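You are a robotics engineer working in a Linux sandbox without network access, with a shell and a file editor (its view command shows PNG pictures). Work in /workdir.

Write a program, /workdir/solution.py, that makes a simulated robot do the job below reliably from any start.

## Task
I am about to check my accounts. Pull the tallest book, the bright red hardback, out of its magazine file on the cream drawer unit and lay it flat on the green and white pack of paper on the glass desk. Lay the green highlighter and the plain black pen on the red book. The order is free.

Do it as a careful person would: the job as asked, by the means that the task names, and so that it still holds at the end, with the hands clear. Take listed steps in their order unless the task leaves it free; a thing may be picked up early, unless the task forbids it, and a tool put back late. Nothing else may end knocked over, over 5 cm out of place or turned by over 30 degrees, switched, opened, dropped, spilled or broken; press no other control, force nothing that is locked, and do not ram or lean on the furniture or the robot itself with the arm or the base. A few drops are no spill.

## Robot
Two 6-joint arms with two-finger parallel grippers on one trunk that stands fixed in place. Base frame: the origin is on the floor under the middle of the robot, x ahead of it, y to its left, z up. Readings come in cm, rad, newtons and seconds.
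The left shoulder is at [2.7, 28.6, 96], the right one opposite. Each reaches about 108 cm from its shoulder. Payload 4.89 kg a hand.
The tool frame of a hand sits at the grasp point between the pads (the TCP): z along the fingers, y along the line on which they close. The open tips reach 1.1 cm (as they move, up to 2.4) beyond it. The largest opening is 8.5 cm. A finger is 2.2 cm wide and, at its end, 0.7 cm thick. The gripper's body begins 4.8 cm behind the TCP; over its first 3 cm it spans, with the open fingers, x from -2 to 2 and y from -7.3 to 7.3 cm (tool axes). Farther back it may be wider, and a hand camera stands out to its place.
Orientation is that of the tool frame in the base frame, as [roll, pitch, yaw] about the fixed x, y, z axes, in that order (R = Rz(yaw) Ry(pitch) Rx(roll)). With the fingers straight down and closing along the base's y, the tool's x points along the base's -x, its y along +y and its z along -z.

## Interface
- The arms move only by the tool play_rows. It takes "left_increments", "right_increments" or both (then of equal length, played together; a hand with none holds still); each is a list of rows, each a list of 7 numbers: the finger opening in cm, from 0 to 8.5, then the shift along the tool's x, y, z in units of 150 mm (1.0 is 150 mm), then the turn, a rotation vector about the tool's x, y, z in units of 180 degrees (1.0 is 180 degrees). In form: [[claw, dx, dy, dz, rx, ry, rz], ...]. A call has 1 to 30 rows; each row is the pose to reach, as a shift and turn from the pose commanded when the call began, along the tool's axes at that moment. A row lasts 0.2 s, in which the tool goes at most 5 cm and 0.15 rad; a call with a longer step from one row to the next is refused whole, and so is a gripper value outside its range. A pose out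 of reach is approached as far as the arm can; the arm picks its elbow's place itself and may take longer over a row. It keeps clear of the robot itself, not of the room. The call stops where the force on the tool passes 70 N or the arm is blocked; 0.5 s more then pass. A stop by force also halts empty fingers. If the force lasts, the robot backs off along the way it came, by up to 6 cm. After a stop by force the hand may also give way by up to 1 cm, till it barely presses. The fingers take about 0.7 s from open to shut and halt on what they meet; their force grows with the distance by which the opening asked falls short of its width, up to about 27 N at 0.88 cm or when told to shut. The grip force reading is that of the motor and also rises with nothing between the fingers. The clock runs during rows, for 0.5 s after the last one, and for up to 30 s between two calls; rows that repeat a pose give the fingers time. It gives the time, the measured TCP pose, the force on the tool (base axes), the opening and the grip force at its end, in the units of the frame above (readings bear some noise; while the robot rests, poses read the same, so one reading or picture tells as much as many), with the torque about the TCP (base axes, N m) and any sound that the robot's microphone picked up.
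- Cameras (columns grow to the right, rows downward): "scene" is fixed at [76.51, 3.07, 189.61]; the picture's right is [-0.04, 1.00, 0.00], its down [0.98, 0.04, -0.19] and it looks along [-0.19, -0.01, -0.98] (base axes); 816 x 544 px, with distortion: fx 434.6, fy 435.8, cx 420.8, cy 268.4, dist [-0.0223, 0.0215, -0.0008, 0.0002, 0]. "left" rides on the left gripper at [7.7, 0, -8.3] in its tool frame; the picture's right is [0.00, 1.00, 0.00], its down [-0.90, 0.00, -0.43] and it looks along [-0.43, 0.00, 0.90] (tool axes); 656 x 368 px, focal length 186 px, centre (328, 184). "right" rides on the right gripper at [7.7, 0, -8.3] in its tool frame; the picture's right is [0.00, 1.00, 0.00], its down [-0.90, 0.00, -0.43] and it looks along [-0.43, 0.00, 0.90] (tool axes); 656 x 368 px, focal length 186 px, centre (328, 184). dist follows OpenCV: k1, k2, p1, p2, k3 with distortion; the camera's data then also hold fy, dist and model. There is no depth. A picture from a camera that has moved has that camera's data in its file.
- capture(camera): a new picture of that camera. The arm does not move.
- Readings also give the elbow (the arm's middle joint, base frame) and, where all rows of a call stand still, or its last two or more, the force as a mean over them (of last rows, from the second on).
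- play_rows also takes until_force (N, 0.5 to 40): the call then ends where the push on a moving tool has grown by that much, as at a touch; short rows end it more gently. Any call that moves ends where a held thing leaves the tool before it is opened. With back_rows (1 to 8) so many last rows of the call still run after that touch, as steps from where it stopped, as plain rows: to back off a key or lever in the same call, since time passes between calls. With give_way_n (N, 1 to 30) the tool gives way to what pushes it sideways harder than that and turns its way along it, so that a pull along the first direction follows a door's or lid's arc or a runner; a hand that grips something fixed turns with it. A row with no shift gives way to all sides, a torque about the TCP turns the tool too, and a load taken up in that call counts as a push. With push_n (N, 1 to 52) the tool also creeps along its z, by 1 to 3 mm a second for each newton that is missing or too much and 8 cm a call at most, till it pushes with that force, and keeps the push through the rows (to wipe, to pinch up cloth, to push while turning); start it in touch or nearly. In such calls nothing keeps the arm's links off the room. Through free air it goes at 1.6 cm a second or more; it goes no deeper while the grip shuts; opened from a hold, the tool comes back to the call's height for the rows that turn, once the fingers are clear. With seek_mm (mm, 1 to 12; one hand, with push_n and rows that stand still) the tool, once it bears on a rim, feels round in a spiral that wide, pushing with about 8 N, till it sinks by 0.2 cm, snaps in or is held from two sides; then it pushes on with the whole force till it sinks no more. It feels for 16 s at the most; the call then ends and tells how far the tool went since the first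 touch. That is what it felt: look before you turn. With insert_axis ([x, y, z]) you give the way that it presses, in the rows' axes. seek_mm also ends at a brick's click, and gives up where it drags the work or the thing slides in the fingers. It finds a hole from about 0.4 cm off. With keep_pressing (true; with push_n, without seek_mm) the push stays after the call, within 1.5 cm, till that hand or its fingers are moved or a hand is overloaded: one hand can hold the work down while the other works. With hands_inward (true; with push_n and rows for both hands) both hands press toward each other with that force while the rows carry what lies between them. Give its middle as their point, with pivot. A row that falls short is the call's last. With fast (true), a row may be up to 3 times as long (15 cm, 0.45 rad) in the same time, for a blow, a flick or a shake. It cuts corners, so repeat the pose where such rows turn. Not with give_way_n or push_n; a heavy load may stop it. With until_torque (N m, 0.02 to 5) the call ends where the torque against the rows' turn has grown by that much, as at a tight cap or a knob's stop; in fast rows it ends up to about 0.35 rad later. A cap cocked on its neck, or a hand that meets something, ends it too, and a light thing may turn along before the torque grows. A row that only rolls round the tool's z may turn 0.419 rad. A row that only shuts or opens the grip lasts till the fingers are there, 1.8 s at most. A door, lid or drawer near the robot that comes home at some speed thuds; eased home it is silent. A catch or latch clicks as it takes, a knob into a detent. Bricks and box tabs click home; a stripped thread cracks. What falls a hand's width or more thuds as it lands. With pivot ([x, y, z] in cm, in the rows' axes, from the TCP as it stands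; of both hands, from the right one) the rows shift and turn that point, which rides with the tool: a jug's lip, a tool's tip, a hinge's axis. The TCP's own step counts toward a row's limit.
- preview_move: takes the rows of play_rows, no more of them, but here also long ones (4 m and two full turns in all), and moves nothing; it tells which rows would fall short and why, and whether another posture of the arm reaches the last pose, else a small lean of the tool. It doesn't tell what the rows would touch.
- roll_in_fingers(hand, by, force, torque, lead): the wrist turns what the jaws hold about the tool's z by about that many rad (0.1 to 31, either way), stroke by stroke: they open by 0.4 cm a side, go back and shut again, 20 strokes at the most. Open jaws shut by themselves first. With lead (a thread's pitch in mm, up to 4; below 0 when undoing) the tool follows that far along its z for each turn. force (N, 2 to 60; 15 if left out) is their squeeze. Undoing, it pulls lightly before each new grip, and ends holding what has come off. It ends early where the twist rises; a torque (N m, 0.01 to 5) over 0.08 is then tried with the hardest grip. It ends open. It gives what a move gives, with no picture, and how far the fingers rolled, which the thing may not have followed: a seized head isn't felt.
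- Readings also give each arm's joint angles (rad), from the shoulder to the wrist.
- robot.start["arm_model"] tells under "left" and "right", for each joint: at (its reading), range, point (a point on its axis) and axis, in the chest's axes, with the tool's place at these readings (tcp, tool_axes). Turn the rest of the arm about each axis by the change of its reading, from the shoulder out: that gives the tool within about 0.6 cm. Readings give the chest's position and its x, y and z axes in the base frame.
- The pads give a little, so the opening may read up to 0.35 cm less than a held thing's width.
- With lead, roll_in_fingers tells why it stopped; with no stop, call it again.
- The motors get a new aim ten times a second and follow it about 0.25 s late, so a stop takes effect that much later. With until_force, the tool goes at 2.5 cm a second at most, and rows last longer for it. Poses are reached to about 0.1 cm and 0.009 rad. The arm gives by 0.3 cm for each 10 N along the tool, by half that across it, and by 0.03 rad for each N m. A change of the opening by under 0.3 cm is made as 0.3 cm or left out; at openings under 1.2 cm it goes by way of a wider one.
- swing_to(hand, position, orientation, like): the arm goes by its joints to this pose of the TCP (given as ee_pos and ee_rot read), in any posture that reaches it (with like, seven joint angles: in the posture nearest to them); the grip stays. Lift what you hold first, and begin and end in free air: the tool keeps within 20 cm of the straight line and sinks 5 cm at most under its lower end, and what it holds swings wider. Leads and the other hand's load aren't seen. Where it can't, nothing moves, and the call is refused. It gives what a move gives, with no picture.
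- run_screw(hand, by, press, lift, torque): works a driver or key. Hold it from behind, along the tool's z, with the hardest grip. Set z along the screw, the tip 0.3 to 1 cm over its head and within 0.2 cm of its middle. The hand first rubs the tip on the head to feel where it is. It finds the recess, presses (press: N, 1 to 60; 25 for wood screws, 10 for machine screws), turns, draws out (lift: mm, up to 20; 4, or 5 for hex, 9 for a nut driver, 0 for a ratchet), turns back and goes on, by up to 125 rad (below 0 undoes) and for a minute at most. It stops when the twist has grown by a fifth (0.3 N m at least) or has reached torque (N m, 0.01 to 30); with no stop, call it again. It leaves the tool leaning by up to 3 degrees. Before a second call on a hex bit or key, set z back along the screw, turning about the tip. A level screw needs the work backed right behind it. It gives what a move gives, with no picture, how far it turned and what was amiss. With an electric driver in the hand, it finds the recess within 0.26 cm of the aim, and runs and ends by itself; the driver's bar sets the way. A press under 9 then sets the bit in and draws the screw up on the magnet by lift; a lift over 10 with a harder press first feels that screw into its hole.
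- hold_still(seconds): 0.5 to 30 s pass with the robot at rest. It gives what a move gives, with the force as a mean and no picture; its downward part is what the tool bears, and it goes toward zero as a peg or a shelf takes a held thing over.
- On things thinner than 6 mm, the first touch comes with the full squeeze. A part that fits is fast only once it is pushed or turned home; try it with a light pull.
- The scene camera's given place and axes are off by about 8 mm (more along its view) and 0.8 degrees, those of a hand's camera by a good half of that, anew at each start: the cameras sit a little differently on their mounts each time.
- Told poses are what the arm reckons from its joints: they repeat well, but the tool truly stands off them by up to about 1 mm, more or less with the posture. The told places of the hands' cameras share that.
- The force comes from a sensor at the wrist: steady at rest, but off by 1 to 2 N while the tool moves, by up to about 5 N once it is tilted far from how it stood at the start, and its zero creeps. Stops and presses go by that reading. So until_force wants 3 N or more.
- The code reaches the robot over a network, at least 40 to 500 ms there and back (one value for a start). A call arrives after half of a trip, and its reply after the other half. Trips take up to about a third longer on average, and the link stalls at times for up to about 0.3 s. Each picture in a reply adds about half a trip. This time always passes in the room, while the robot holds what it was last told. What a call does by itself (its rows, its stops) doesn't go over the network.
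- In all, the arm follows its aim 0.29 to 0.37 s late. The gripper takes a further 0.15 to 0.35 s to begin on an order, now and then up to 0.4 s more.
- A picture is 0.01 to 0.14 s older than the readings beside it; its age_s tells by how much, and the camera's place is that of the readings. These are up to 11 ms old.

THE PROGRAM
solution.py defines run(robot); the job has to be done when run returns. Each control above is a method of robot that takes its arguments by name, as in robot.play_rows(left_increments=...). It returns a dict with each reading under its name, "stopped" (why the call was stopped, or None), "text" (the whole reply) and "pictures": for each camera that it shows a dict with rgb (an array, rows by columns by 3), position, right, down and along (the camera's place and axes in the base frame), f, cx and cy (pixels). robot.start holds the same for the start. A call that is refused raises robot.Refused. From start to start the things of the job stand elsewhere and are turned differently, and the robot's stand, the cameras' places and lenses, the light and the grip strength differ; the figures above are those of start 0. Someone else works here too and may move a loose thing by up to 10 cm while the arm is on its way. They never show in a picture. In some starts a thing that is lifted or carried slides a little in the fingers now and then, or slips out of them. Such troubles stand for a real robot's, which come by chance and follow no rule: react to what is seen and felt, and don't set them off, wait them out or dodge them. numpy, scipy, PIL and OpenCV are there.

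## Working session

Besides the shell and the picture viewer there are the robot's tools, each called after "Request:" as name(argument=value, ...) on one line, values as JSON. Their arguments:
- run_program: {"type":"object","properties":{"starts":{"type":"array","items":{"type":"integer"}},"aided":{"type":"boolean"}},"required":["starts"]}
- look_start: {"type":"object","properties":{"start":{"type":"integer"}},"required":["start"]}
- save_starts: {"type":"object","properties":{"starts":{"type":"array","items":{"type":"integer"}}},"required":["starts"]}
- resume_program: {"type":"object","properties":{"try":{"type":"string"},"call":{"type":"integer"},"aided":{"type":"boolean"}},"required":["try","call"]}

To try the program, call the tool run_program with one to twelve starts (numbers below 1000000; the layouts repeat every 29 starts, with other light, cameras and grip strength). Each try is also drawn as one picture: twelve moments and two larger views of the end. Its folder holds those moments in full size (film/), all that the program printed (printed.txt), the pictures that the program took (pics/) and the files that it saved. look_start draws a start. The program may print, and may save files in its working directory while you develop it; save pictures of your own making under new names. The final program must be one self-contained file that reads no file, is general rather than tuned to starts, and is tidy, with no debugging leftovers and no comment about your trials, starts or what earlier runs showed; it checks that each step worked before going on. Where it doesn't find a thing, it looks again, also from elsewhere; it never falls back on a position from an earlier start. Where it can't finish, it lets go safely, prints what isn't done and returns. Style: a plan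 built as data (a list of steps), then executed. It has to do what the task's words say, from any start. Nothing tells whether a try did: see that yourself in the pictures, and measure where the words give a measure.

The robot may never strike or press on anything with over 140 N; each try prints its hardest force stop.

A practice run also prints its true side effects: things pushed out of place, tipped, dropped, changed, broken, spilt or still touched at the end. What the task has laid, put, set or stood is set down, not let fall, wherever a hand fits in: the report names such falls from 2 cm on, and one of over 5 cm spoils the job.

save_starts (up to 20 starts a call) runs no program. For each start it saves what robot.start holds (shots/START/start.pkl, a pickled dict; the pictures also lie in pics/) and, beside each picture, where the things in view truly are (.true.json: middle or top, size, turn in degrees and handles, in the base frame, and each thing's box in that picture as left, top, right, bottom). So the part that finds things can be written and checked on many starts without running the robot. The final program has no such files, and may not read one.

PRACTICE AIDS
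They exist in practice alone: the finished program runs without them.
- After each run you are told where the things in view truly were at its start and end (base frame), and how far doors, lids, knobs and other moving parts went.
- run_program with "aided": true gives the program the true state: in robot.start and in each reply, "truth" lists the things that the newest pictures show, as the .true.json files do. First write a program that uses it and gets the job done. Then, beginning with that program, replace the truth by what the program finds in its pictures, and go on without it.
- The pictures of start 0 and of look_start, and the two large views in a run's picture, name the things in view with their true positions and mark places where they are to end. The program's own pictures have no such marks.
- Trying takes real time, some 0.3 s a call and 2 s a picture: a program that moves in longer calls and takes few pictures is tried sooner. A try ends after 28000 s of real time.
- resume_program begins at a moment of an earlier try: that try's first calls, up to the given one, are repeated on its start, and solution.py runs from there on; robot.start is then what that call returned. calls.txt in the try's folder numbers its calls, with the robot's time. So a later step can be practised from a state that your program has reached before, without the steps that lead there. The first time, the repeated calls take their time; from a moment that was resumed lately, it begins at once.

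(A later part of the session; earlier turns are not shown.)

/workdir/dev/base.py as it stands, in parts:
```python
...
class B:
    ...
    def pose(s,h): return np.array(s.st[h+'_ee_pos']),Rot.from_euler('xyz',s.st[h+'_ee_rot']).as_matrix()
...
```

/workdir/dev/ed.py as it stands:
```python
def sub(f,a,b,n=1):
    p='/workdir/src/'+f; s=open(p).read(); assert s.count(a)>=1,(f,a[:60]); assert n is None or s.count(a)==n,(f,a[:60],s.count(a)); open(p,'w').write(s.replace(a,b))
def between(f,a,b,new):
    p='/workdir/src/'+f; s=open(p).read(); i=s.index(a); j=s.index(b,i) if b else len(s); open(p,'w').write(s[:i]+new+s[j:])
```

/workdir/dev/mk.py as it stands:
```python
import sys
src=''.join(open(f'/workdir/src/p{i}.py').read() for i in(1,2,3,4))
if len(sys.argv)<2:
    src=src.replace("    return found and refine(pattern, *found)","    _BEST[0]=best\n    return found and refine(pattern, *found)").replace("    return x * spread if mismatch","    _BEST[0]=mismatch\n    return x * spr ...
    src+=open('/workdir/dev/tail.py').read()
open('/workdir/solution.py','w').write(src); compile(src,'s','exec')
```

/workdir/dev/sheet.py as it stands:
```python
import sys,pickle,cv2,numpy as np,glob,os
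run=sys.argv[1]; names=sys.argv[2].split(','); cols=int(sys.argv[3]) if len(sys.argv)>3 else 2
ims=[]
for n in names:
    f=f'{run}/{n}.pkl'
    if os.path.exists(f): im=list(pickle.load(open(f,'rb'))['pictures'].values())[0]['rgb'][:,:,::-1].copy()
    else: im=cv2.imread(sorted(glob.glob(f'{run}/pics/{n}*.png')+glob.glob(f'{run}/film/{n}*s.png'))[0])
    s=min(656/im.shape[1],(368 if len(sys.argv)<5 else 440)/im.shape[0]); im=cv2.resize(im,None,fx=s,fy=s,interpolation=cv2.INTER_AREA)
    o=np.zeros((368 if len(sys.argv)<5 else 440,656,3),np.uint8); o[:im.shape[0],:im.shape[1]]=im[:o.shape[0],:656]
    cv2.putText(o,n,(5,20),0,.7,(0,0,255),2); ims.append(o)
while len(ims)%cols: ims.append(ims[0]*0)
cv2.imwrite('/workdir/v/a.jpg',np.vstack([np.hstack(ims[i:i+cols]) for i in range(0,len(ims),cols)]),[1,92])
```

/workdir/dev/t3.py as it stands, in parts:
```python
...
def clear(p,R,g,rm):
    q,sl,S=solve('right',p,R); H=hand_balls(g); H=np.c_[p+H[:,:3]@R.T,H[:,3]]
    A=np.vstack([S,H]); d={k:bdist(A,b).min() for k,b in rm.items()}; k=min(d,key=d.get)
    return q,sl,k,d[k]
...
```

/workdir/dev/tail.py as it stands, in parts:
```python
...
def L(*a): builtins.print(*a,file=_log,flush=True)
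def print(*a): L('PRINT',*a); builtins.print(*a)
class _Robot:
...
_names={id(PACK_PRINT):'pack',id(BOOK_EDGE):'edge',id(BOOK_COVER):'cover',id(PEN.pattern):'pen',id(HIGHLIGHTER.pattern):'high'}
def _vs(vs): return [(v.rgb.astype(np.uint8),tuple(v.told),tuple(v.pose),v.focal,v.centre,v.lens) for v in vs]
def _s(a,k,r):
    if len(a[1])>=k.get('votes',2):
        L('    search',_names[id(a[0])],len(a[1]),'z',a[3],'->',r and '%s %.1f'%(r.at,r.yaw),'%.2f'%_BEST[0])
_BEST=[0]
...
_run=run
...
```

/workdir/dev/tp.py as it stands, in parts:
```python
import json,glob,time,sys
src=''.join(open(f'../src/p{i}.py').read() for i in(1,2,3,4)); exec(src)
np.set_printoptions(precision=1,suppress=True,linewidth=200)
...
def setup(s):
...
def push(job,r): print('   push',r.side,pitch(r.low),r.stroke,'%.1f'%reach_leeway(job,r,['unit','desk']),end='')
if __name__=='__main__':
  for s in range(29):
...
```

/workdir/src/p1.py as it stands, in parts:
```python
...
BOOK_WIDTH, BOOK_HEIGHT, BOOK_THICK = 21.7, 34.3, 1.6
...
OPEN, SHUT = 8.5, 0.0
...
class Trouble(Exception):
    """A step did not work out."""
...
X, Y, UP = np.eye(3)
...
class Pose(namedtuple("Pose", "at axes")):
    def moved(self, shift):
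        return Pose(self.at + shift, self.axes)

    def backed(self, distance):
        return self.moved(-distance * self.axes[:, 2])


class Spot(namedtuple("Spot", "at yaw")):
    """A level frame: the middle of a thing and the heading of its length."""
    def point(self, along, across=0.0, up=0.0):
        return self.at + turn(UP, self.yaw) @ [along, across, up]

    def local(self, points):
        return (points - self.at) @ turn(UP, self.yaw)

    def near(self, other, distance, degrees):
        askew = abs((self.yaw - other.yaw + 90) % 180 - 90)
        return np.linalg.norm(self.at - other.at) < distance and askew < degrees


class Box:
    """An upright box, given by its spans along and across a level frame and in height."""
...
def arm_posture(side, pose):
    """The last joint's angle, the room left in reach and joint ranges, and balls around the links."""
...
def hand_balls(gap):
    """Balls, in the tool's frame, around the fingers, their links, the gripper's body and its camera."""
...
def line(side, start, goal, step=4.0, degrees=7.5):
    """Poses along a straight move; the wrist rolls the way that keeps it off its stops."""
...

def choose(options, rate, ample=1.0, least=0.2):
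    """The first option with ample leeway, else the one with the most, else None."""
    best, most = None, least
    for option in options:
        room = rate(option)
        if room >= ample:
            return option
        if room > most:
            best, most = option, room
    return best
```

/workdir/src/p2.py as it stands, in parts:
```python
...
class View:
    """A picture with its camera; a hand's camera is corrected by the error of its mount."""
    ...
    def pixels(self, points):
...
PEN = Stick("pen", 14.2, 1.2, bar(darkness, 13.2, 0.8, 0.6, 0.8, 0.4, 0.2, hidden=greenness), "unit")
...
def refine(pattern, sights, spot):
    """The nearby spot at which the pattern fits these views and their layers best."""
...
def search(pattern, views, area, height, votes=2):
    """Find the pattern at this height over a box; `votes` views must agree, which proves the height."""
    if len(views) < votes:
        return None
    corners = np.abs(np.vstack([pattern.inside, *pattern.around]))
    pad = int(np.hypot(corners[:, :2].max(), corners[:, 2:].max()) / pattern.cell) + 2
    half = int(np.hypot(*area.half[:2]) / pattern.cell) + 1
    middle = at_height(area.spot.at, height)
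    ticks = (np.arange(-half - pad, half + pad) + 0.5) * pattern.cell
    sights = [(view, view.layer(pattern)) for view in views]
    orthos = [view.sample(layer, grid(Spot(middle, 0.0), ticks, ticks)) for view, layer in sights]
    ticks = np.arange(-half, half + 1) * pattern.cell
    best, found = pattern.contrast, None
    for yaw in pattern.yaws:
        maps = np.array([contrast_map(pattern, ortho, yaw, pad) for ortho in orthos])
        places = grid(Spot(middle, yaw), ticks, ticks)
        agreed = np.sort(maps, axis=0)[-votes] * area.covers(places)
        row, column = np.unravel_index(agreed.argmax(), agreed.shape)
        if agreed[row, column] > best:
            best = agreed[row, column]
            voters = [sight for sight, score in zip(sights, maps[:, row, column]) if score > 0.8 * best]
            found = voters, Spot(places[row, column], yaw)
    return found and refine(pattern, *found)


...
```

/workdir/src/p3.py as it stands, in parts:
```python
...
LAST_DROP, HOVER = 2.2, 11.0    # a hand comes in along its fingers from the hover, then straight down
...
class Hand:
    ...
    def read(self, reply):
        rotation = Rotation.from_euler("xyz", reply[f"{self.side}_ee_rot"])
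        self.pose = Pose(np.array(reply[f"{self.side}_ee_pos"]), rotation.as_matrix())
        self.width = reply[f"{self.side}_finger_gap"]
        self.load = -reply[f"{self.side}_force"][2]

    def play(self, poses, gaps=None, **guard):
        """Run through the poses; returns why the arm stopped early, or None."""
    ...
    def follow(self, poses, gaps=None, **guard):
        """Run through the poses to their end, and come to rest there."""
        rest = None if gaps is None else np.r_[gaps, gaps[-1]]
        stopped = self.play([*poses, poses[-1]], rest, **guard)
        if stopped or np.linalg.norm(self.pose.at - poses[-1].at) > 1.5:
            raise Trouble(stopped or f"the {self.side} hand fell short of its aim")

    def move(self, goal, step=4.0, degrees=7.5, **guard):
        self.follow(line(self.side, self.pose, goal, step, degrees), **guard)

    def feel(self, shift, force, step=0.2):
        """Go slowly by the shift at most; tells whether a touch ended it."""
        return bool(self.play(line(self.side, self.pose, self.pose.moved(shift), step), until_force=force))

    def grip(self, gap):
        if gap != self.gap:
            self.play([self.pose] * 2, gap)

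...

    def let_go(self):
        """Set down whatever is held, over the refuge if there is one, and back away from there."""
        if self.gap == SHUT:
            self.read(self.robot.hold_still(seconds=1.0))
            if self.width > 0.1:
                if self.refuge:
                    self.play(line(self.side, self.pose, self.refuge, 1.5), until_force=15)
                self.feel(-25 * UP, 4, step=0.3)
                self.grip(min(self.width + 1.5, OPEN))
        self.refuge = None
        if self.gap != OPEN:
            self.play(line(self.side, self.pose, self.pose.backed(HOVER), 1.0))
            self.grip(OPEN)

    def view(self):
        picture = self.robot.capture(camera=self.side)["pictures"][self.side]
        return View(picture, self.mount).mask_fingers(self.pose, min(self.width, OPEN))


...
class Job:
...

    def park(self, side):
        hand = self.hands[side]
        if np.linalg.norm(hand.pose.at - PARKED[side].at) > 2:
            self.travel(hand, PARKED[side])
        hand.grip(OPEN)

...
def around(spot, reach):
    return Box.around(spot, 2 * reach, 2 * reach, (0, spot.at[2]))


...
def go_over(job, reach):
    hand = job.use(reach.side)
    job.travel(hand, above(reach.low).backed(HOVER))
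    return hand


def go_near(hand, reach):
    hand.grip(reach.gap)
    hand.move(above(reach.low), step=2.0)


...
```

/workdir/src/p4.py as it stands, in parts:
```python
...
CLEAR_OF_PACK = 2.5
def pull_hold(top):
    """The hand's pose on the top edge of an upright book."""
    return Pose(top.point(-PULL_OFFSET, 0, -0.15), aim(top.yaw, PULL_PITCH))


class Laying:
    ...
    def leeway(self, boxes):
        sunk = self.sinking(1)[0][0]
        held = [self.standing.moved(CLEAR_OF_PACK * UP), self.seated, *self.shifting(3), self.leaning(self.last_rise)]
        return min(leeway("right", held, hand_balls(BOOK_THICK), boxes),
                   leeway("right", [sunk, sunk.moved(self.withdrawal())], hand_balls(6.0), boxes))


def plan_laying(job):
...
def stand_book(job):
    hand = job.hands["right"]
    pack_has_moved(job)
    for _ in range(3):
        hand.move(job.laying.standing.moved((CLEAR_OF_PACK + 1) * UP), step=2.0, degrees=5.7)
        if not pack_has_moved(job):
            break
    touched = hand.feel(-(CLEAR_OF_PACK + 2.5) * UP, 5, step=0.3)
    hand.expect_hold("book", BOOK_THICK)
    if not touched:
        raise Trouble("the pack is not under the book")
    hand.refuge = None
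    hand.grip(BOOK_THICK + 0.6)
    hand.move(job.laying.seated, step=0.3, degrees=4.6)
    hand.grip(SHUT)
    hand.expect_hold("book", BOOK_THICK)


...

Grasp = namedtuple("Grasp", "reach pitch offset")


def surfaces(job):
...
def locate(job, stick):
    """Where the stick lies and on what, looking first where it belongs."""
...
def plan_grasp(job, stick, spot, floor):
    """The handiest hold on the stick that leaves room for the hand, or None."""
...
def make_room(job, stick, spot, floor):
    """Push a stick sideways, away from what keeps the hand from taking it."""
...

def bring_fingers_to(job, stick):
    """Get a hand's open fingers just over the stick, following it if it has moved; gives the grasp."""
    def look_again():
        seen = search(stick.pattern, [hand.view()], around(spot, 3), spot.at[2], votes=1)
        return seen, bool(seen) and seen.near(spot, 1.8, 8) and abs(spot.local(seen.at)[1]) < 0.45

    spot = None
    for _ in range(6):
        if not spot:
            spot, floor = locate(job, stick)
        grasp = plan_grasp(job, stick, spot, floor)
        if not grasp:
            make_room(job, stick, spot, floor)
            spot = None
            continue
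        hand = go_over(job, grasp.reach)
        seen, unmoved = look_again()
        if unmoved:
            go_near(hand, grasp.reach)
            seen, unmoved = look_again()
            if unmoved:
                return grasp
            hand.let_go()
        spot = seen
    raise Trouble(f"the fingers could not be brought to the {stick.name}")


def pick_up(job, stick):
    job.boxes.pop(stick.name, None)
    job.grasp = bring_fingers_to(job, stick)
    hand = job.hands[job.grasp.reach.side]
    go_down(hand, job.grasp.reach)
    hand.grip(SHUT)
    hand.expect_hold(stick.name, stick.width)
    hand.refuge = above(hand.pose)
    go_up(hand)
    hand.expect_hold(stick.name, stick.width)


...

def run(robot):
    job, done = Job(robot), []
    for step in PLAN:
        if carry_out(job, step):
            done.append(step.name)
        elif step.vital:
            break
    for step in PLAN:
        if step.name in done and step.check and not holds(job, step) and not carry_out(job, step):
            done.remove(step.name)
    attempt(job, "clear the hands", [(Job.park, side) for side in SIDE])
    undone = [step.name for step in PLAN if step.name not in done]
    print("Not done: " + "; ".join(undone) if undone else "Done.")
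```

```bash
cd /workdir; sed -n '/> pick_up pen/,$p' runs/013_start93/log.txt | grep "cap \|search" | head -16 | cut -c1-70; ls runs/013_start93/pics | sed -n '1,200p' | grep png | tr '\n' ' ' | cut -c1-900
```

```text
  #99 cap right
  #101 cap right
    search pen 2 z 69.6 -> [ 72.43 -12.65  69.6 ] 100.2 0.43
  #103 cap right
    search pen 1 z 69.6 -> [ 72.58 -12.48  69.6 ] 98.1 0.51
  #106 cap right
    search pen 1 z 69.6 -> [ 73.   -15.52  69.6 ] 96.4 0.68
  #110 cap right
    search pen 1 z 69.6 -> [ 72.7  -13.46  69.6 ] 98.2 0.44
  #112 cap right
    search pen 1 z 69.6 -> [ 72.57 -12.56  69.6 ] 98.4 0.49
  #115 cap right
    search pen 1 z 69.6 -> [ 73.12 -16.47  69.6 ] 95.2 0.70
  #119 cap right
    search pen 1 z 69.6 -> None 0.40
  #121 cap right
000_left.png 000_right.png 000_scene.png 004_scene.png 005_right.png 006_left.png 009_left.png 011_left.png 014_left.png 016_left.png 019_left.png 022_scene.png 023_right.png 024_left.png 027_right.png 029_right.png 032_right.png 034_right.png 037_right.png 040_right.png 042_right.png 044_right.png 055_left.png 058_left.png 079_left.png 081_left.png 094_left.png 096_left.png 098_left.png 101_left.png 103_left.png 106_left.png 120_left.png 122_left.png 126_right.png 128_right.png 130_right.png 134_right.png 138_right.png 141_right.png 144_right.png 148_right.png 151_right.png 153_right.png 155_right.png 159_right.png 163_right.png 167_left.png 169_left.png 171_left.png 173_left.png 176_left.png 178_left.png 181_right.png 183_right.png 186_right.png 189_right.png 193_right.png 197_right.png 201_right.png 203_right.png 206_right.png 211_right.png 213_right.png 215_right.png 217_right.png 22
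```

```bash
cd /workdir/dev; python3 sheet.py ../runs/013_start93 126,128,130,134,138,148 3
```

```text
(no output)
```

View /workdir/v/a.jpg

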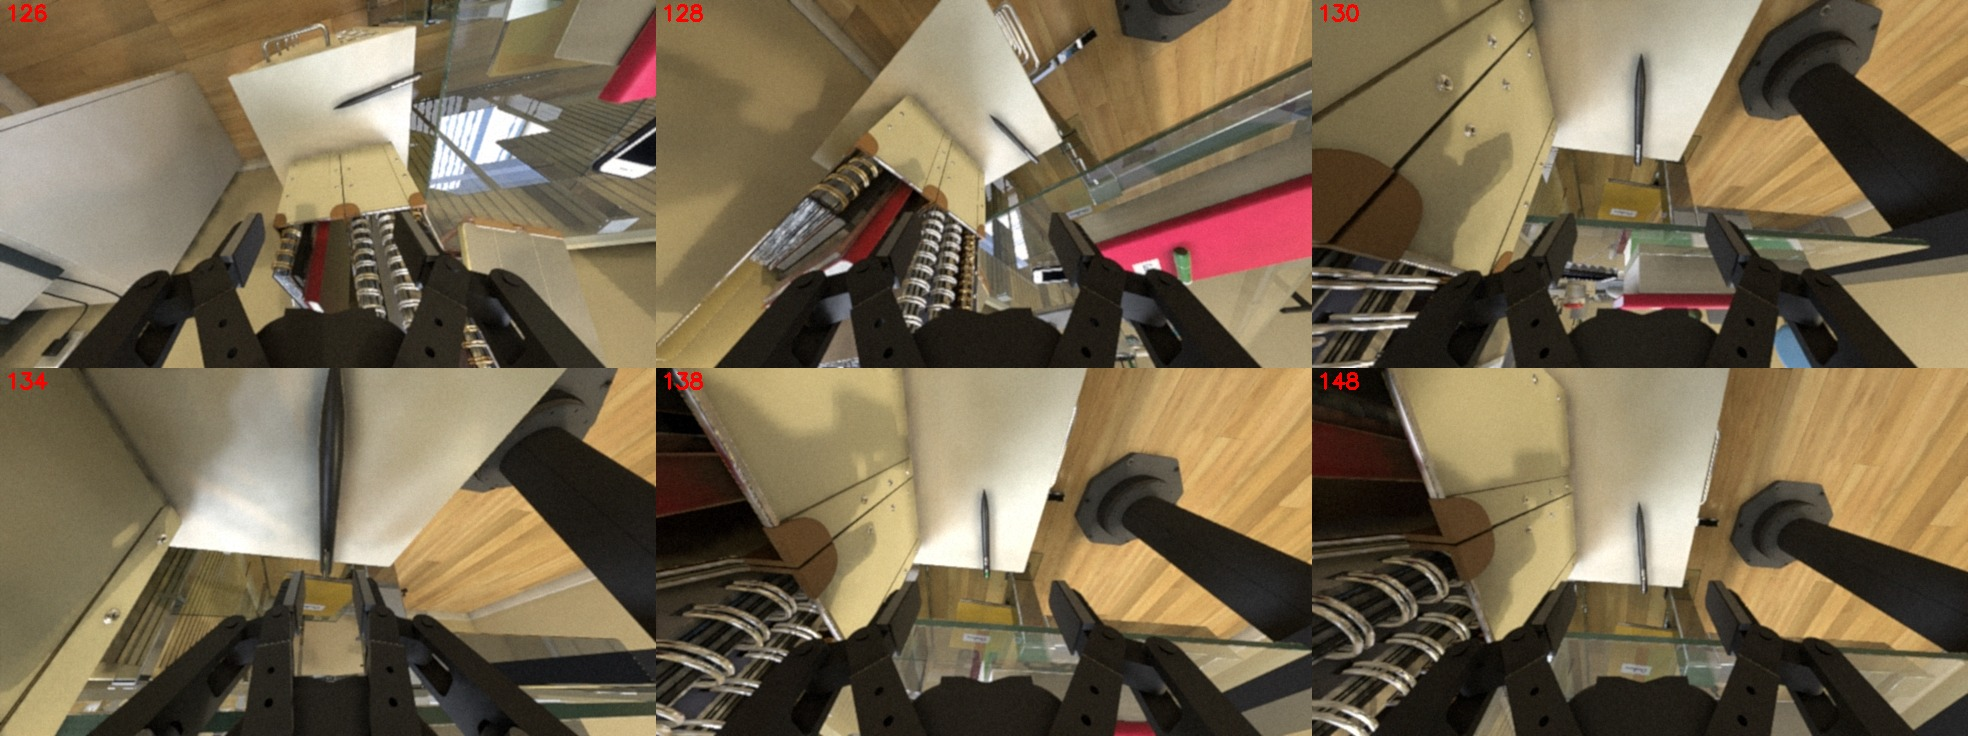

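```bash
cd /workdir/dev; cat > e.py <<'E'
from ed import *
sub('p1.py','''def choose(options''','''def arc(start, goal, step, degrees):
    """Poses along a straight move that turns the hand about one fixed axis."""
    shift, angle = goal.at - start.at, Rotation.from_matrix(goal.axes @ start.axes.T).as_rotvec()
    rows = int(np.ceil(max(1, np.linalg.norm(shift) / step, np.degrees(np.linalg.norm(angle)) / degrees)))
    return [Pose(start.at + t * shift, Rotation.from_rotvec(t * angle).as_matrix() @ start.axes)
            for t in np.linspace(0, 1, rows + 1)[1:]]


def choose(options''')
between('p3.py','    def let_go(self):','    def view(self):','''    def set_down(self):
        """Set down whatever is held, over the refuge if there is one."""
        if self.gap == SHUT:
            self.read(self.robot.hold_still(seconds=1.0))
            if self.width > 0.1:
                if self.refuge:
                    self.play(arc(self.pose, self.refuge, 1.5, 6.0), until_force=15)
                self.feel(-25 * UP, 4, step=0.3)
                self.grip(min(self.width + 1.5, OPEN))
        self.refuge = None

''')
sub('p3.py','''    def park(self, side):''','''    def let_go(self, hand):
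        """Empty the hand, and back it away to where it can open fully."""
        hand.set_down()
        if hand.gap != OPEN:
            way = line(hand.side, hand.pose, hand.pose.backed(HOVER), 1.0)
            rooms = [min(6, leeway(hand.side, [pose], hand_balls(OPEN), self.boxes.values())) for pose in way]
            hand.play(way[:np.argmax(rooms) + 1])
            hand.grip(OPEN)

    def park(self, side):''')
sub('p4.py','''        hand.move(job.laying.standing.moved((CLEAR_OF_PACK + 1) * UP), step=2.0, degrees=5.7)
''','''        hand.follow(arc(hand.pose, job.laying.standing.moved((CLEAR_OF_PACK + 1) * UP), step=2.0, degrees=6.0))
''')
sub('p4.py','''    hand.grip(BOOK_THICK + 0.6)
    hand.move(job.laying.seated, step=0.3, degrees=4.6)
''','''    hand.gap = BOOK_THICK + 0.6
    hand.follow([hand.pose, *line(hand.side, hand.pose, job.laying.standing, step=0.6)])
    hand.move(job.laying.seated, step=0.3, degrees=4.6)
''')
between('p4.py','def bring_fingers_to','def pick_up','''def look_from_hover(hand, stick, spot):
    """Where the stick shows within a few cm of the spot, or None."""
    faint = stick.pattern._replace(contrast=FAINT * stick.pattern.contrast)
    return search(faint, [hand.view()], around(spot, 3), spot.at[2], votes=1)


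def look_between_fingers(hand, stick, spot):
    """Where the stick passes the spot, or None; its ends may be out of the picture, so only its flanks count."""
    flanks = stick.pattern._replace(contrast=FAINT * stick.pattern.contrast, around=stick.pattern.around[:2],
                                    yaws=spot.yaw + np.arange(-8, 9, 4))
    seen = search(flanks, [hand.view()], Box.around(spot, 1, 3, (0, spot.at[2])), spot.at[2], votes=1)
    return seen and Spot(seen.point(seen.local(spot.at)[0]), seen.yaw)


def bring_fingers_to(job, stick):
    """Get a hand's open fingers just over the stick, following it if it has moved; gives the grasp."""
    def unmoved():
        return seen and seen.near(spot, 1.8, 8) and abs(spot.local(seen.at)[1]) < 0.45

    seen = None
    for _ in range(6):
        spot, floor = (seen, floor) if seen else locate(job, stick)
        grasp, seen = plan_grasp(job, stick, spot, floor), None
        if not grasp:
            make_room(job, stick, spot, floor)
            continue
        hand = go_over(job, grasp.reach)
        seen = look_from_hover(hand, stick, spot)
        if unmoved():
            go_near(hand, grasp.reach)
            seen = look_between_fingers(hand, stick, spot)
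            if unmoved():
                return grasp
            job.let_go(hand)
    raise Trouble(f"the fingers could not be brought to the {stick.name}")


''')
sub('p4.py','    seen = None\n    for _ in range(6):','    seen = floor = None\n    for _ in range(6):')
sub('p4.py','''Grasp = namedtuple("Grasp", "reach pitch offset")
''','''Grasp = namedtuple("Grasp", "reach pitch offset")
FAINT = 0.75            # this share of a pattern's contrast is enough where the thing is expected
''')
sub('p4.py','            hand.let_go()\n        return False','            job.let_go(hand)\n        return False')
s=open('tail.py').read()
s=s.replace("L('    search',_names[id(a[0])],","nm=_names.get(id(a[0]),a[0].shade.__name__[:4]+'*')\n        if nm=='pen': _data.append((_vs(a[1]),[v.clear.astype(bool) for v in a[1]],a[2].__dict__|dict(spot=tuple(a[2].spot)),a[3],dict(_R[0].last))); pickle.dump(_data[-1],open('s%02d.pkl'%len(_data),'wb'))\n        L('    search',nm,")
s=s.replace("def run(robot):\n    try: _run(_Robot(robot))","_R=[]\ndef run(robot):\n    _R.append(_Robot(robot))\n    try: _run(_R[0])")
open('tail.py','w').write(s)
E
python3 e.py; python3 mk.py; cat > t.py <<'E'
from tp import *
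for s in range(29):
    job,T=setup(s); plan_laying(job)
    a=pull_hold(job.filed).moved(19.5*UP-27*X); b=job.laying.standing.moved(3.5*UP)
    ps=arc(a,b,2,6); r=[arm_posture('right',p)[0] for p in ps]
    print(s,len(ps),'%.1f'%leeway('right',ps,hand_balls(1.6),job.boxes.values()),'%.2f'%np.abs(np.diff(r)).max(),end=' | ')
E
python3 t.py
```

```text
0 15 12.1 0.10 | 1 23 4.0 0.16 | 2 23 5.9 0.15 | 3 23 2.6 0.15 | 4 15 12.4 0.10 | 5 15 12.4 0.10 | 6 15 11.0 0.11 | 7 23 2.2 0.15 | 8 15 12.1 0.10 | 9 15 10.5 0.13 | 10 15 11.0 0.11 | 11 15 11.3 0.11 | 12 23 5.7 0.15 | 13 23 6.9 0.15 | 14 15 12.1 0.10 | 15 23 8.7 0.15 | 16 15 11.7 0.11 | 17 15 12.1 0.10 | 18 23 7.3 0.15 | 19 15 11.0 0.11 | 20 23 7.4 0.15 | 21 15 12.9 0.10 | 22 15 12.1 0.10 | 23 23 5.5 0.15 | 24 23 5.8 0.15 | 25 15 11.0 0.11 | 26 15 12.9 0.10 | 27 15 12.1 0.10 | 28 15 12.9 0.10 | 
```

Request:
run_program(starts=[102,93,117,118,119,123,128,129,134,139], aided=true)

```text
start 102: the program ran to its end; ended at 311 s after 162 calls; force stops 0; side effects: none; picture: runs/014_start102/film.png
truly, at the start (base frame, cm): red hardback notebook middle [89.0, -7.8, 86.4], turned 0.0 degrees; ream of paper middle [49.5, 10.5, 82.6], turned 73.0 degrees; plain black pen middle [73.1, -10.5, 69.7], turned 82.0 degrees; highlighter middle [78.6, 12.3, 80.8], turned -175.0 degrees
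truly, at the end (base frame, cm): red hardback notebook middle [49.8, 10.4, 86.0], turned 163.0 degrees; ream of paper middle [49.5, 10.5, 82.6], turned 73.0 degrees; plain black pen middle [48.1, 6.2, 87.3], turned 164.0 degrees; highlighter middle [51.5, 14.5, 87.6], turned 163.0 degrees; computer mouse middle [63.0, 47.0, 82.2], turned -82.0 degrees
truly, parts that move: computer power button slides from 0 (shut) to 2 (open) mm: -0 at the start, -0 to -0 on the way, -0 at the end; dial turns from 0 (shut) to 355 (open) degrees: 0 at the start, 0 to 0 on the way, 0 at the end; red hardback notebook cover turns from 0 (shut) to 185 (open) degrees: -0 at the start, -0 to 0.3 on the way, -0 at the end; maroon notebook cover turns from 0 (shut) to 180 (open) degrees: 0 at the start, 0 to 0 on the way, 0 at the end; lilac notebook cover turns from 0 (shut) to 180 (open) degrees: 0 at the start, 0 to 0 on the way, 0 at the end; white notebook cover turns from 0 (shut) to 180 (open) degrees: 0 at the start, 0 to 0 on the way, 0 at the end; red diary cover turns from 0 (shut) to 185 (open) degrees: -0 at the start, -0 to -0 on the way, -0 at the end; tablet cover turns from 0 (shut) to 180 (open) degrees: -0 at the start, -0 to -0 on the way, -0 at the end
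Done.

start 93: the program ran to its end; ended at 290 s after 135 calls; force stops 0; side effects: none; picture: runs/014_start93/film.png
truly, at the start (base frame, cm): red hardback notebook middle [94.0, -12.8, 86.4], turned 0.0 degrees; ream of paper middle [55.0, 13.0, 82.6], turned 0.0 degrees; plain black pen middle [72.5, -12.6, 69.7], turned -82.0 degrees; highlighter middle [81.4, -2.9, 80.8], turned 121.0 degrees
truly, at the end (base frame, cm): red hardback notebook middle [55.1, 12.7, 86.0], turned 90.0 degrees; ream of paper middle [55.0, 13.0, 82.6], turned 0.0 degrees; plain black pen middle [50.6, 12.9, 87.4], turned -91.0 degrees; highlighter middle [59.8, 13.0, 87.6], turned -90.0 degrees
truly, parts that move: dial turns from 0 (shut) to 355 (open) degrees: 0 at the start, 0 to 0 on the way, 0 at the end; computer power button slides from 0 (shut) to 2 (open) mm: -0 at the start, -0 to -0 on the way, -0 at the end; red hardback notebook cover turns from 0 (shut) to 185 (open) degrees: -0 at the start, -0 to -0 on the way, -0 at the end; maroon notebook cover turns from 0 (shut) to 180 (open) degrees: 0 at the start, 0 to 0 on the way, 0 at the end; lilac notebook cover turns from 0 (shut) to 180 (open) degrees: 0 at the start, 0 to 0 on the way, 0 at the end; white notebook cover turns from 0 (shut) to 180 (open) degrees: 0 at the start, 0 to 0 on the way, 0 at the end; tablet cover turns from 0 (shut) to 180 (open) degrees: -0 at the start, -0 to -0 on the way, -0 at the end; red diary cover turns from 0 (shut) to 185 (open) degrees: -0 at the start, -0 to -0 on the way, -0 at the end
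Done.

start 117: the program ran to its end; ended at 291 s after 137 calls; force stops 0; side effects: none; picture: runs/014_start117/film.png
truly, at the start (base frame, cm): red hardback notebook middle [89.0, -2.8, 86.4], turned 0.0 degrees; ream of paper middle [53.2, 13.9, 82.6], turned -90.0 degrees; plain black pen middle [65.3, -11.3, 69.7], turned 82.0 degrees; highlighter middle [75.1, 7.3, 80.8], turned 158.0 degrees
truly, at the end (base frame, cm): red hardback notebook middle [53.6, 13.9, 86.0], turned -179.0 degrees; ream of paper middle [53.2, 13.9, 82.6], turned -90.0 degrees; plain black pen middle [53.3, 9.2, 87.4], turned -179.0 degrees; highlighter middle [53.8, 18.3, 87.6], turned -179.0 degrees; computer mouse middle [63.0, 52.0, 82.2], turned -82.0 degrees; mouse mat middle [62.5, 51.5, 80.2], turned -90.0 degrees
truly, parts that move: dial turns from 0 (shut) to 355 (open) degrees: 0 at the start, 0 to 0 on the way, 0 at the end; yellow order book cover turns from 0 (shut) to 185 (open) degrees: -0 at the start, -0 to -0 on the way, -0 at the end; computer power button slides from 0 (shut) to 2 (open) mm: -0 at the start, -0 to -0 on the way, -0 at the end; red hardback notebook cover turns from 0 (shut) to 185 (open) degrees: -0 at the start, -0 to -0 on the way, -0 at the end; maroon notebook cover turns from 0 (shut) to 180 (open) degrees: 0 at the start, 0 to 0 on the way, 0 at the end; lilac notebook cover turns from 0 (shut) to 180 (open) degrees: 0 at the start, 0 to 0 on the way, 0 at the end; white notebook cover turns from 0 (shut) to 180 (open) degrees: 0 at the start, 0 to 0 on the way, 0 at the end; red diary cover turns from 0 (shut) to 185 (open) degrees: -0 at the start, -0 to -0 on the way, -0 at the end
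Done.

start 118: the program ran to its end; ended at 275 s after 136 calls; force stops 0; side effects: none; picture: runs/014_start118/film.png
truly, at the start (base frame, cm): red hardback notebook middle [89.0, -12.8, 86.4], turned 0.0 degrees; ream of paper middle [52.3, 7.5, 82.6], turned -82.0 degrees; plain black pen middle [63.4, -16.7, 69.7], turned -65.0 degrees; highlighter middle [73.0, -5.5, 80.8], turned 172.0 degrees
truly, at the end (base frame, cm): red hardback notebook middle [52.9, 7.6, 86.0], turned -172.0 degrees; ream of paper middle [52.3, 7.5, 82.6], turned -82.0 degrees; plain black pen middle [53.5, 3.0, 87.4], turned 7.0 degrees; highlighter middle [51.9, 12.0, 87.6], turned 7.0 degrees
truly, parts that move: yellow order book cover turns from 0 (shut) to 185 (open) degrees: -0 at the start, -0 to -0 on the way, -0 at the end; dial turns from 0 (shut) to 355 (open) degrees: 0 at the start, 0 to 0 on the way, 0 at the end; computer power button slides from 0 (shut) to 2 (open) mm: -0 at the start, -0 to -0 on the way, -0 at the end; red hardback notebook cover turns from 0 (shut) to 185 (open) degrees: -0 at the start, -0 to 0.5 on the way, -0 at the end; maroon notebook cover turns from 0 (shut) to 180 (open) degrees: 0 at the start, 0 to 0 on the way, 0 at the end; lilac notebook cover turns from 0 (shut) to 180 (open) degrees: 0 at the start, 0 to 0 on the way, 0 at the end; white notebook cover turns from 0 (shut) to 180 (open) degrees: 0 at the start, 0 to 0 on the way, 0 at the end; red diary cover turns from 0 (shut) to 185 (open) degrees: -0 at the start, -0 to -0 on the way, -0 at the end
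Done.

start 119: the program ran to its end; ended at 309 s after 135 calls; force stops 0; side effects: none; picture: runs/014_start119/film.png
truly, at the start (base frame, cm): red hardback notebook middle [89.0, -7.8, 86.4], turned 0.0 degrees; ream of paper middle [53.2, 17.9, 82.6], turned 92.0 degrees; plain black pen middle [66.5, -23.9, 69.7], turned 161.0 degrees; highlighter middle [76.3, 8.1, 80.8], turned -88.0 degrees
truly, at the end (base frame, cm): red hardback notebook middle [53.6, 17.8, 86.0], turned -178.0 degrees; ream of paper middle [53.2, 17.9, 82.6], turned 92.0 degrees; plain black pen middle [54.2, 13.4, 87.4], turned 2.0 degrees; highlighter middle [54.1, 22.4, 87.6], turned -178.0 degrees; computer mouse middle [63.0, 47.0, 82.2], turned -82.0 degrees
truly, parts that move: dial turns from 0 (shut) to 355 (open) degrees: 0 at the start, 0 to 0 on the way, 0 at the end; computer power button slides from 0 (shut) to 2 (open) mm: -0 at the start, -0 to -0 on the way, -0 at the end; red hardback notebook cover turns from 0 (shut) to 185 (open) degrees: -0 at the start, -0 to 0.6 on the way, -0 at the end; maroon notebook cover turns from 0 (shut) to 180 (open) degrees: 0 at the start, 0 to 0 on the way, 0 at the end; lilac notebook cover turns from 0 (shut) to 180 (open) degrees: 0 at the start, 0 to 0 on the way, 0 at the end; white notebook cover turns from 0 (shut) to 180 (open) degrees: 0 at the start, 0 to 0 on the way, 0 at the end; tablet cover turns from 0 (shut) to 180 (open) degrees: -0 at the start, -0 to -0 on the way, -0 at the end; red diary cover turns from 0 (shut) to 185 (open) degrees: -0 at the start, -0 to -0 on the way, -0 at the end
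Done.

start 123: the program ran to its end; ended at 287 s after 139 calls; force stops 0; side effects: none; picture: runs/014_start123/film.png
truly, at the start (base frame, cm): red hardback notebook middle [94.0, -12.8, 86.4], turned 0.0 degrees; ream of paper middle [56.5, 11.5, 82.6], turned 91.0 degrees; plain black pen middle [71.8, -20.7, 69.7], turned -56.0 degrees; highlighter middle [80.6, 2.4, 80.8], turned 16.0 degrees
truly, at the end (base frame, cm): red hardback notebook middle [56.8, 11.1, 86.0], turned -178.0 degrees; ream of paper middle [56.5, 11.5, 82.6], turned 91.0 degrees; plain black pen middle [56.9, 6.5, 87.4], turned -177.0 degrees; highlighter middle [57.0, 15.6, 87.6], turned -178.0 degrees
truly, parts that move: dial turns from 0 (shut) to 355 (open) degrees: 0 at the start, 0 to 0 on the way, 0 at the end; computer power button slides from 0 (shut) to 2 (open) mm: -0 at the start, -0 to -0 on the way, -0 at the end; red hardback notebook cover turns from 0 (shut) to 185 (open) degrees: -0 at the start, -0 to -0 on the way, -0 at the end; maroon notebook cover turns from 0 (shut) to 180 (open) degrees: 0 at the start, 0 to 0 on the way, 0 at the end; lilac notebook cover turns from 0 (shut) to 180 (open) degrees: 0 at the start, 0 to 0 on the way, 0 at the end; white notebook cover turns from 0 (shut) to 180 (open) degrees: 0 at the start, 0 to 0 on the way, 0 at the end; tablet cover turns from 0 (shut) to 180 (open) degrees: -0 at the start, -0 to -0 on the way, -0 at the end; red diary cover turns from 0 (shut) to 185 (open) degrees: -0 at the start, -0 to -0 on the way, -0 at the end
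Done.

start 128: the program ran to its end; ended at 294 s after 139 calls; force stops 0; side effects: none; picture: runs/014_start128/film.png
truly, at the start (base frame, cm): red hardback notebook middle [89.0, -12.8, 86.4], turned 0.0 degrees; ream of paper middle [52.0, 9.5, 82.6], turned -84.0 degrees; plain black pen middle [66.1, -18.2, 69.7], turned 161.0 degrees; highlighter middle [73.1, 5.3, 80.8], turned 63.0 degrees
truly, at the end (base frame, cm): red hardback notebook middle [52.2, 9.6, 86.0], turned -173.0 degrees; ream of paper middle [52.0, 9.5, 82.6], turned -84.0 degrees; plain black pen middle [53.0, 5.0, 87.4], turned 7.0 degrees; highlighter middle [51.8, 14.0, 87.6], turned -174.0 degrees
truly, parts that move: computer power button slides from 0 (shut) to 2 (open) mm: -0 at the start, -0 to -0 on the way, -0 at the end; dial turns from 0 (shut) to 355 (open) degrees: 0 at the start, 0 to 0 on the way, 0 at the end; red hardback notebook cover turns from 0 (shut) to 185 (open) degrees: -0 at the start, -0 to -0 on the way, -0 at the end; maroon notebook cover turns from 0 (shut) to 180 (open) degrees: 0 at the start, 0 to 0 on the way, 0 at the end; lilac notebook cover turns from 0 (shut) to 180 (open) degrees: 0 at the start, 0 to 0 on the way, 0 at the end; white notebook cover turns from 0 (shut) to 180 (open) degrees: 0 at the start, 0 to 0 on the way, 0 at the end; red diary cover turns from 0 (shut) to 185 (open) degrees: -0 at the start, -0 to -0 on the way, -0 at the end; phone side button slides from 0 (shut) to 1 (open) mm: -0 at the start, -0 to -0 on the way, -0 at the end
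Done.

start 129: the program ran to its end; ended at 303 s after 136 calls; force stops 0; side effects: none; picture: runs/014_start129/film.png
truly, at the start (base frame, cm): red hardback notebook middle [89.0, -7.8, 86.4], turned 0.0 degrees; ream of paper middle [49.3, 13.3, 82.6], turned 92.0 degrees; plain black pen middle [67.7, -22.5, 69.7], turned 121.0 degrees; highlighter middle [71.5, 11.0, 80.8], turned 122.0 degrees
truly, at the end (base frame, cm): red hardback notebook middle [49.7, 13.3, 86.0], turned -178.0 degrees; ream of paper middle [49.3, 13.3, 82.6], turned 92.0 degrees; plain black pen middle [49.8, 8.7, 87.4], turned 2.0 degrees; highlighter middle [49.2, 17.7, 87.6], turned 2.0 degrees; computer mouse middle [63.0, 47.0, 82.2], turned -82.0 degrees
truly, parts that move: dial turns from 0 (shut) to 355 (open) degrees: 0 at the start, 0 to 0 on the way, 0 at the end; computer power button slides from 0 (shut) to 2 (open) mm: -0 at the start, -0 to -0 on the way, -0 at the end; red hardback notebook cover turns from 0 (shut) to 185 (open) degrees: -0 at the start, -0 to -0 on the way, -0 at the end; maroon notebook cover turns from 0 (shut) to 180 (open) degrees: 0 at the start, 0 to 0 on the way, 0 at the end; lilac notebook cover turns from 0 (shut) to 180 (open) degrees: 0 at the start, 0 to 0 on the way, 0 at the end; white notebook cover turns from 0 (shut) to 180 (open) degrees: 0 at the start, 0 to 0 on the way, 0 at the end; red diary cover turns from 0 (shut) to 185 (open) degrees: -0 at the start, -0 to -0 on the way, -0 at the end; tablet cover turns from 0 (shut) to 180 (open) degrees: -0 at the start, -0 to -0 on the way, -0 at the end
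Done.

start 134: the program ran to its end; ended at 318 s after 160 calls; force stops 0; side effects: none; picture: runs/014_start134/film.png
truly, at the start (base frame, cm): red hardback notebook middle [89.0, -7.8, 86.4], turned 0.0 degrees; ream of paper middle [49.4, 14.2, 82.6], turned -100.0 degrees; plain black pen middle [71.5, -7.5, 69.7], turned -91.0 degrees; highlighter middle [75.1, 10.4, 80.8], turned -160.0 degrees
truly, at the end (base frame, cm): red hardback notebook middle [49.6, 14.1, 86.0], turned 170.0 degrees; ream of paper middle [49.4, 14.2, 82.6], turned -100.0 degrees; plain black pen middle [48.6, 9.6, 87.3], turned -11.0 degrees; highlighter middle [50.9, 18.3, 87.6], turned 169.0 degrees; computer mouse middle [63.0, 47.0, 82.2], turned -82.0 degrees
truly, parts that move: dial turns from 0 (shut) to 355 (open) degrees: 0 at the start, 0 to 0 on the way, 0 at the end; computer power button slides from 0 (shut) to 2 (open) mm: -0 at the start, -0 to -0 on the way, -0 at the end; red hardback notebook cover turns from 0 (shut) to 185 (open) degrees: -0 at the start, -0 to 0.5 on the way, -0 at the end; maroon notebook cover turns from 0 (shut) to 180 (open) degrees: 0 at the start, 0 to 0 on the way, 0 at the end; lilac notebook cover turns from 0 (shut) to 180 (open) degrees: 0 at the start, 0 to 0 on the way, 0 at the end; white notebook cover turns from 0 (shut) to 180 (open) degrees: 0 at the start, 0 to 0 on the way, 0 at the end; red diary cover turns from 0 (shut) to 185 (open) degrees: -0 at the start, -0 to -0 on the way, -0 at the end; tablet cover turns from 0 (shut) to 180 (open) degrees: -0 at the start, -0 to -0 on the way, -0 at the end
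Done.

start 139: the program ran to its end; ended at 324 s after 139 calls; force stops 0; side effects: none; picture: runs/014_start139/film.png
truly, at the start (base frame, cm): red hardback notebook middle [89.0, -7.8, 86.4], turned 0.0 degrees; ream of paper middle [52.7, 10.5, 82.6], turned -92.0 degrees; plain black pen middle [67.6, -26.3, 69.7], turned -16.0 degrees; highlighter middle [69.7, 8.1, 80.8], turned -114.0 degrees
truly, at the end (base frame, cm): red hardback notebook middle [53.1, 10.5, 86.0], turned 178.0 degrees; ream of paper middle [52.7, 10.5, 82.6], turned -92.0 degrees; plain black pen middle [53.0, 6.0, 87.4], turned 179.0 degrees; highlighter middle [52.6, 15.0, 87.6], turned -1.0 degrees; computer mouse middle [63.0, 47.0, 82.2], turned -82.0 degrees
truly, parts that move: computer power button slides from 0 (shut) to 2 (open) mm: -0 at the start, -0 to -0 on the way, -0 at the end; dial turns from 0 (shut) to 355 (open) degrees: 0 at the start, 0 to 0 on the way, 0 at the end; yellow order book cover turns from 0 (shut) to 185 (open) degrees: -0 at the start, -0 to -0 on the way, -0 at the end; red hardback notebook cover turns from 0 (shut) to 185 (open) degrees: -0 at the start, -0 to -0 on the way, -0 at the end; maroon notebook cover turns from 0 (shut) to 180 (open) degrees: 0 at the start, 0 to 0 on the way, 0 at the end; lilac notebook cover turns from 0 (shut) to 180 (open) degrees: 0 at the start, 0 to 0 on the way, 0 at the end; white notebook cover turns from 0 (shut) to 180 (open) degrees: 0 at the start, 0 to 0 on the way, 0 at the end; red diary cover turns from 0 (shut) to 185 (open) degrees: -0 at the start, -0 to -0 on the way, -0 at the end
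Done.
```

```bash
cd /workdir/dev; cat > bk.py <<'E'
import sys,glob,re,numpy as np
for d in sorted(glob.glob(f'/workdir/runs/{sys.argv[1]}*'),key=lambda s:(s.split('_start')[0],int(s.split('start')[1]))):
    t=open(d+'/log.txt').read()
    if '> stand_book' not in t: continue
    a=t[t.index('> stand_book'):]; a=a[:a.index('> book_lies')]
    out=[]; last=None
    for l in a.split('\n'):
        m=re.search(r' r (\[.*?\]) F (\[.*?\]).*gap ([\d.]+)',l)
        if m:
            last=np.array(eval(m[1])); F=eval(m[2])
            if "until_force" in l: out.append('touch z %.2f%s'%(last[2],'' if 'stopped' in l else ' NONE'))
            if abs(F[2])>12: out.append('F%.0f'%F[2])
        m=re.search(r'truth red h (\[.*?\]) (\S+)',l)
        if m and last is not None:
            c=np.array(eval(m[1])); out.append('off %.1f dz %.1f'%(np.linalg.norm((c-last)[:2]),last[2]-c[2]))
        if 'truth ream' in l: out.append(l.strip())
    sc=[float(x) for x in re.findall(r'search (?:pen|dark\*) \d z 69.6 -> \[.*\] \S+ ([\d.]+)',t)]
    print(d.split('/')[-1],out,sc[:6])
E
python3 bk.py 014
cat > fp.py <<'E'
import sys,glob,pickle
src=''.join(open(f'../src/p{i}.py').read() for i in(1,2,3,4)).replace("    return found and refine(pattern, *found)","    return best, found and found[1]"); exec(src)
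np.set_printoptions(precision=1,suppress=True,linewidth=200)
def load(f):
    vs,clear,box,z,truth=pickle.load(open(f,'rb')); out=[]
    for (rgb,told,pose,fo,ce,le),c in zip(vs,clear):
        v=View.__new__(View); v.rgb=rgb.astype(np.float32); v.told=Pose(*told); v.pose=Pose(*pose); v.focal,v.centre,v.lens,v.clear=fo,ce,le,c.astype(np.float32); out.append(v)
    b=Box.__new__(Box); b.__dict__=box; b.spot=Spot(*box['spot']); return out,b,z,truth
if __name__=='__main__':
  for f in sorted(glob.glob(f'../runs/{sys.argv[1]}*/s*.pkl')):
    vs,b,z,truth=load(f); p=np.array(truth['plain'][0]); sp=Spot(p,truth['plain'][1])
    pat=PEN.pattern._replace(contrast=0.0)
    s,found=search(pat,vs,b,z); cov=b.covers
    b.covers=lambda pts:cov(pts)&~((np.abs(sp.local(pts)[...,1])<3)&(np.abs(sp.local(pts)[...,0])<12))
    s2,f2=search(pat,vs,b,z)
    print(f.split('/')[-2][4:],len(vs),round(z),'%.2f'%s,'false %.2f'%s2,end=' | ')
E
python3 fp.py 014
```

```text
014_start93 ['off 1.7 dz 17.0', 'touch z 119.43', 'touch z 116.95'] [0.48, 0.53, 0.94]
014_start102 ['off 1.7 dz 17.7', 'touch z 120.10', 'touch z 117.90'] [0.49, 0.83, 0.81, 0.88]
014_start117 ['off 1.7 dz 17.5', 'touch z 119.77', 'touch z 117.46'] [0.74, 0.91, 0.88]
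014_start118 ['off 1.7 dz 17.1', 'touch z 119.46', 'touch z 116.91'] [0.66, 0.6, 1.03]
014_start119 ['off 1.7 dz 17.3', 'touch z 119.69', 'touch z 117.05'] [0.74, 0.68, 0.92]
014_start123 ['off 1.7 dz 17.1', 'touch z 119.52', 'touch z 116.84'] [0.96, 1.01, 1.01]
014_start128 ['off 1.7 dz 17.1', 'touch z 119.46', 'touch z 116.91'] [0.72, 0.65, 0.89]
014_start129 ['off 1.7 dz 17.7', 'touch z 120.15', 'touch z 117.01'] [0.71, 0.78, 0.89]
014_start134 ['off 1.9 dz 17.0', 'touch z 119.43', 'touch z 117.47'] [0.5, 0.5, 0.51, 0.88]
014_start139 ['off 1.8 dz 17.1', 'touch z 119.46', 'touch z 116.86'] [0.89, 0.91, 1.08]
start102 2 70 0.49 false 0.12 | start102 2 70 0.83 false 0.13 | start102 2 87 0.73 false 0.15 | start102 2 87 0.72 false 0.14 | start117 2 70 0.74 false 0.20 | start117 2 87 0.69 false 0.11 | start117 2 87 0.69 false 0.11 | start118 2 70 0.66 false 0.21 | start118 2 87 0.85 false 0.37 | start118 2 87 0.88 false 0.36 | start119 2 70 0.74 false 0.15 | start119 2 87 0.62 false 0.11 | start119 2 87 0.60 false 0.11 | start123 2 70 0.96 false 0.17 | start123 2 87 0.69 false 0.12 | start123 2 87 0.71 false 0.12 | start128 2 70 0.72 false 0.20 | start128 2 87 0.72 false 0.10 | start128 2 87 0.74 false 0.09 | start129 2 70 0.71 false 0.14 | start129 2 87 0.80 false 0.15 | start129 2 87 0.81 false 0.15 | start134 2 70 0.50 false 0.14 | start134 2 70 0.50 false 0.14 | start134 2 87 0.88 false 0.16 | start134 2 87 0.86 false 0.17 | start139 2 70 0.89 false 0.18 | start139 2 87 0.67 false 0.13 | start139 2 87 0.68 false 0.13 | start93 2 70 0.40 false 0.13 | start93 3 70 0.48 false 0.14 | start93 2 87 0.59 false 0.24 | start93 2 87 0.58 false 0.25 | 
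```

```bash
cd /workdir/dev; cat > t.py <<'E'
from fp import *
ims=[]
for f in ['../runs/014_start118/s02.pkl','../runs/014_start93/s03.pkl']:
    vs,b,z,truth=load(f); sp=Spot(np.array(truth['plain'][0]),truth['plain'][1]); cov=b.covers
    b.covers=lambda pts:cov(pts)&~((np.abs(sp.local(pts)[...,1])<3)&(np.abs(sp.local(pts)[...,0])<12))
    s,f2=search(PEN.pattern._replace(contrast=0.),vs,b,z); print(s,f2,b.spot.local(f2.at))
    row=[]
    for v in vs:
        im=v.rgb.astype(np.uint8)[:,:,::-1].copy(); p=v.pixels(np.array([f2.point(-7),f2.point(7)])).astype(int)
        for q in p: cv2.circle(im,tuple(map(int,q)),4,(255,255,0),1)
        row.append(im)
    ims.append(np.hstack(row))
cv2.imwrite('../v/a.jpg',np.vstack(ims))
E
python3 t.py
```

```text
0.36693096 Spot(at=array([52.1, 11.5, 87.4]), yaw=10) [4.  0.2 1.4]
0.24200058 Spot(at=array([59.3, 12.5, 87.4]), yaw=95) [ 4.  -0.3  1.4]
```

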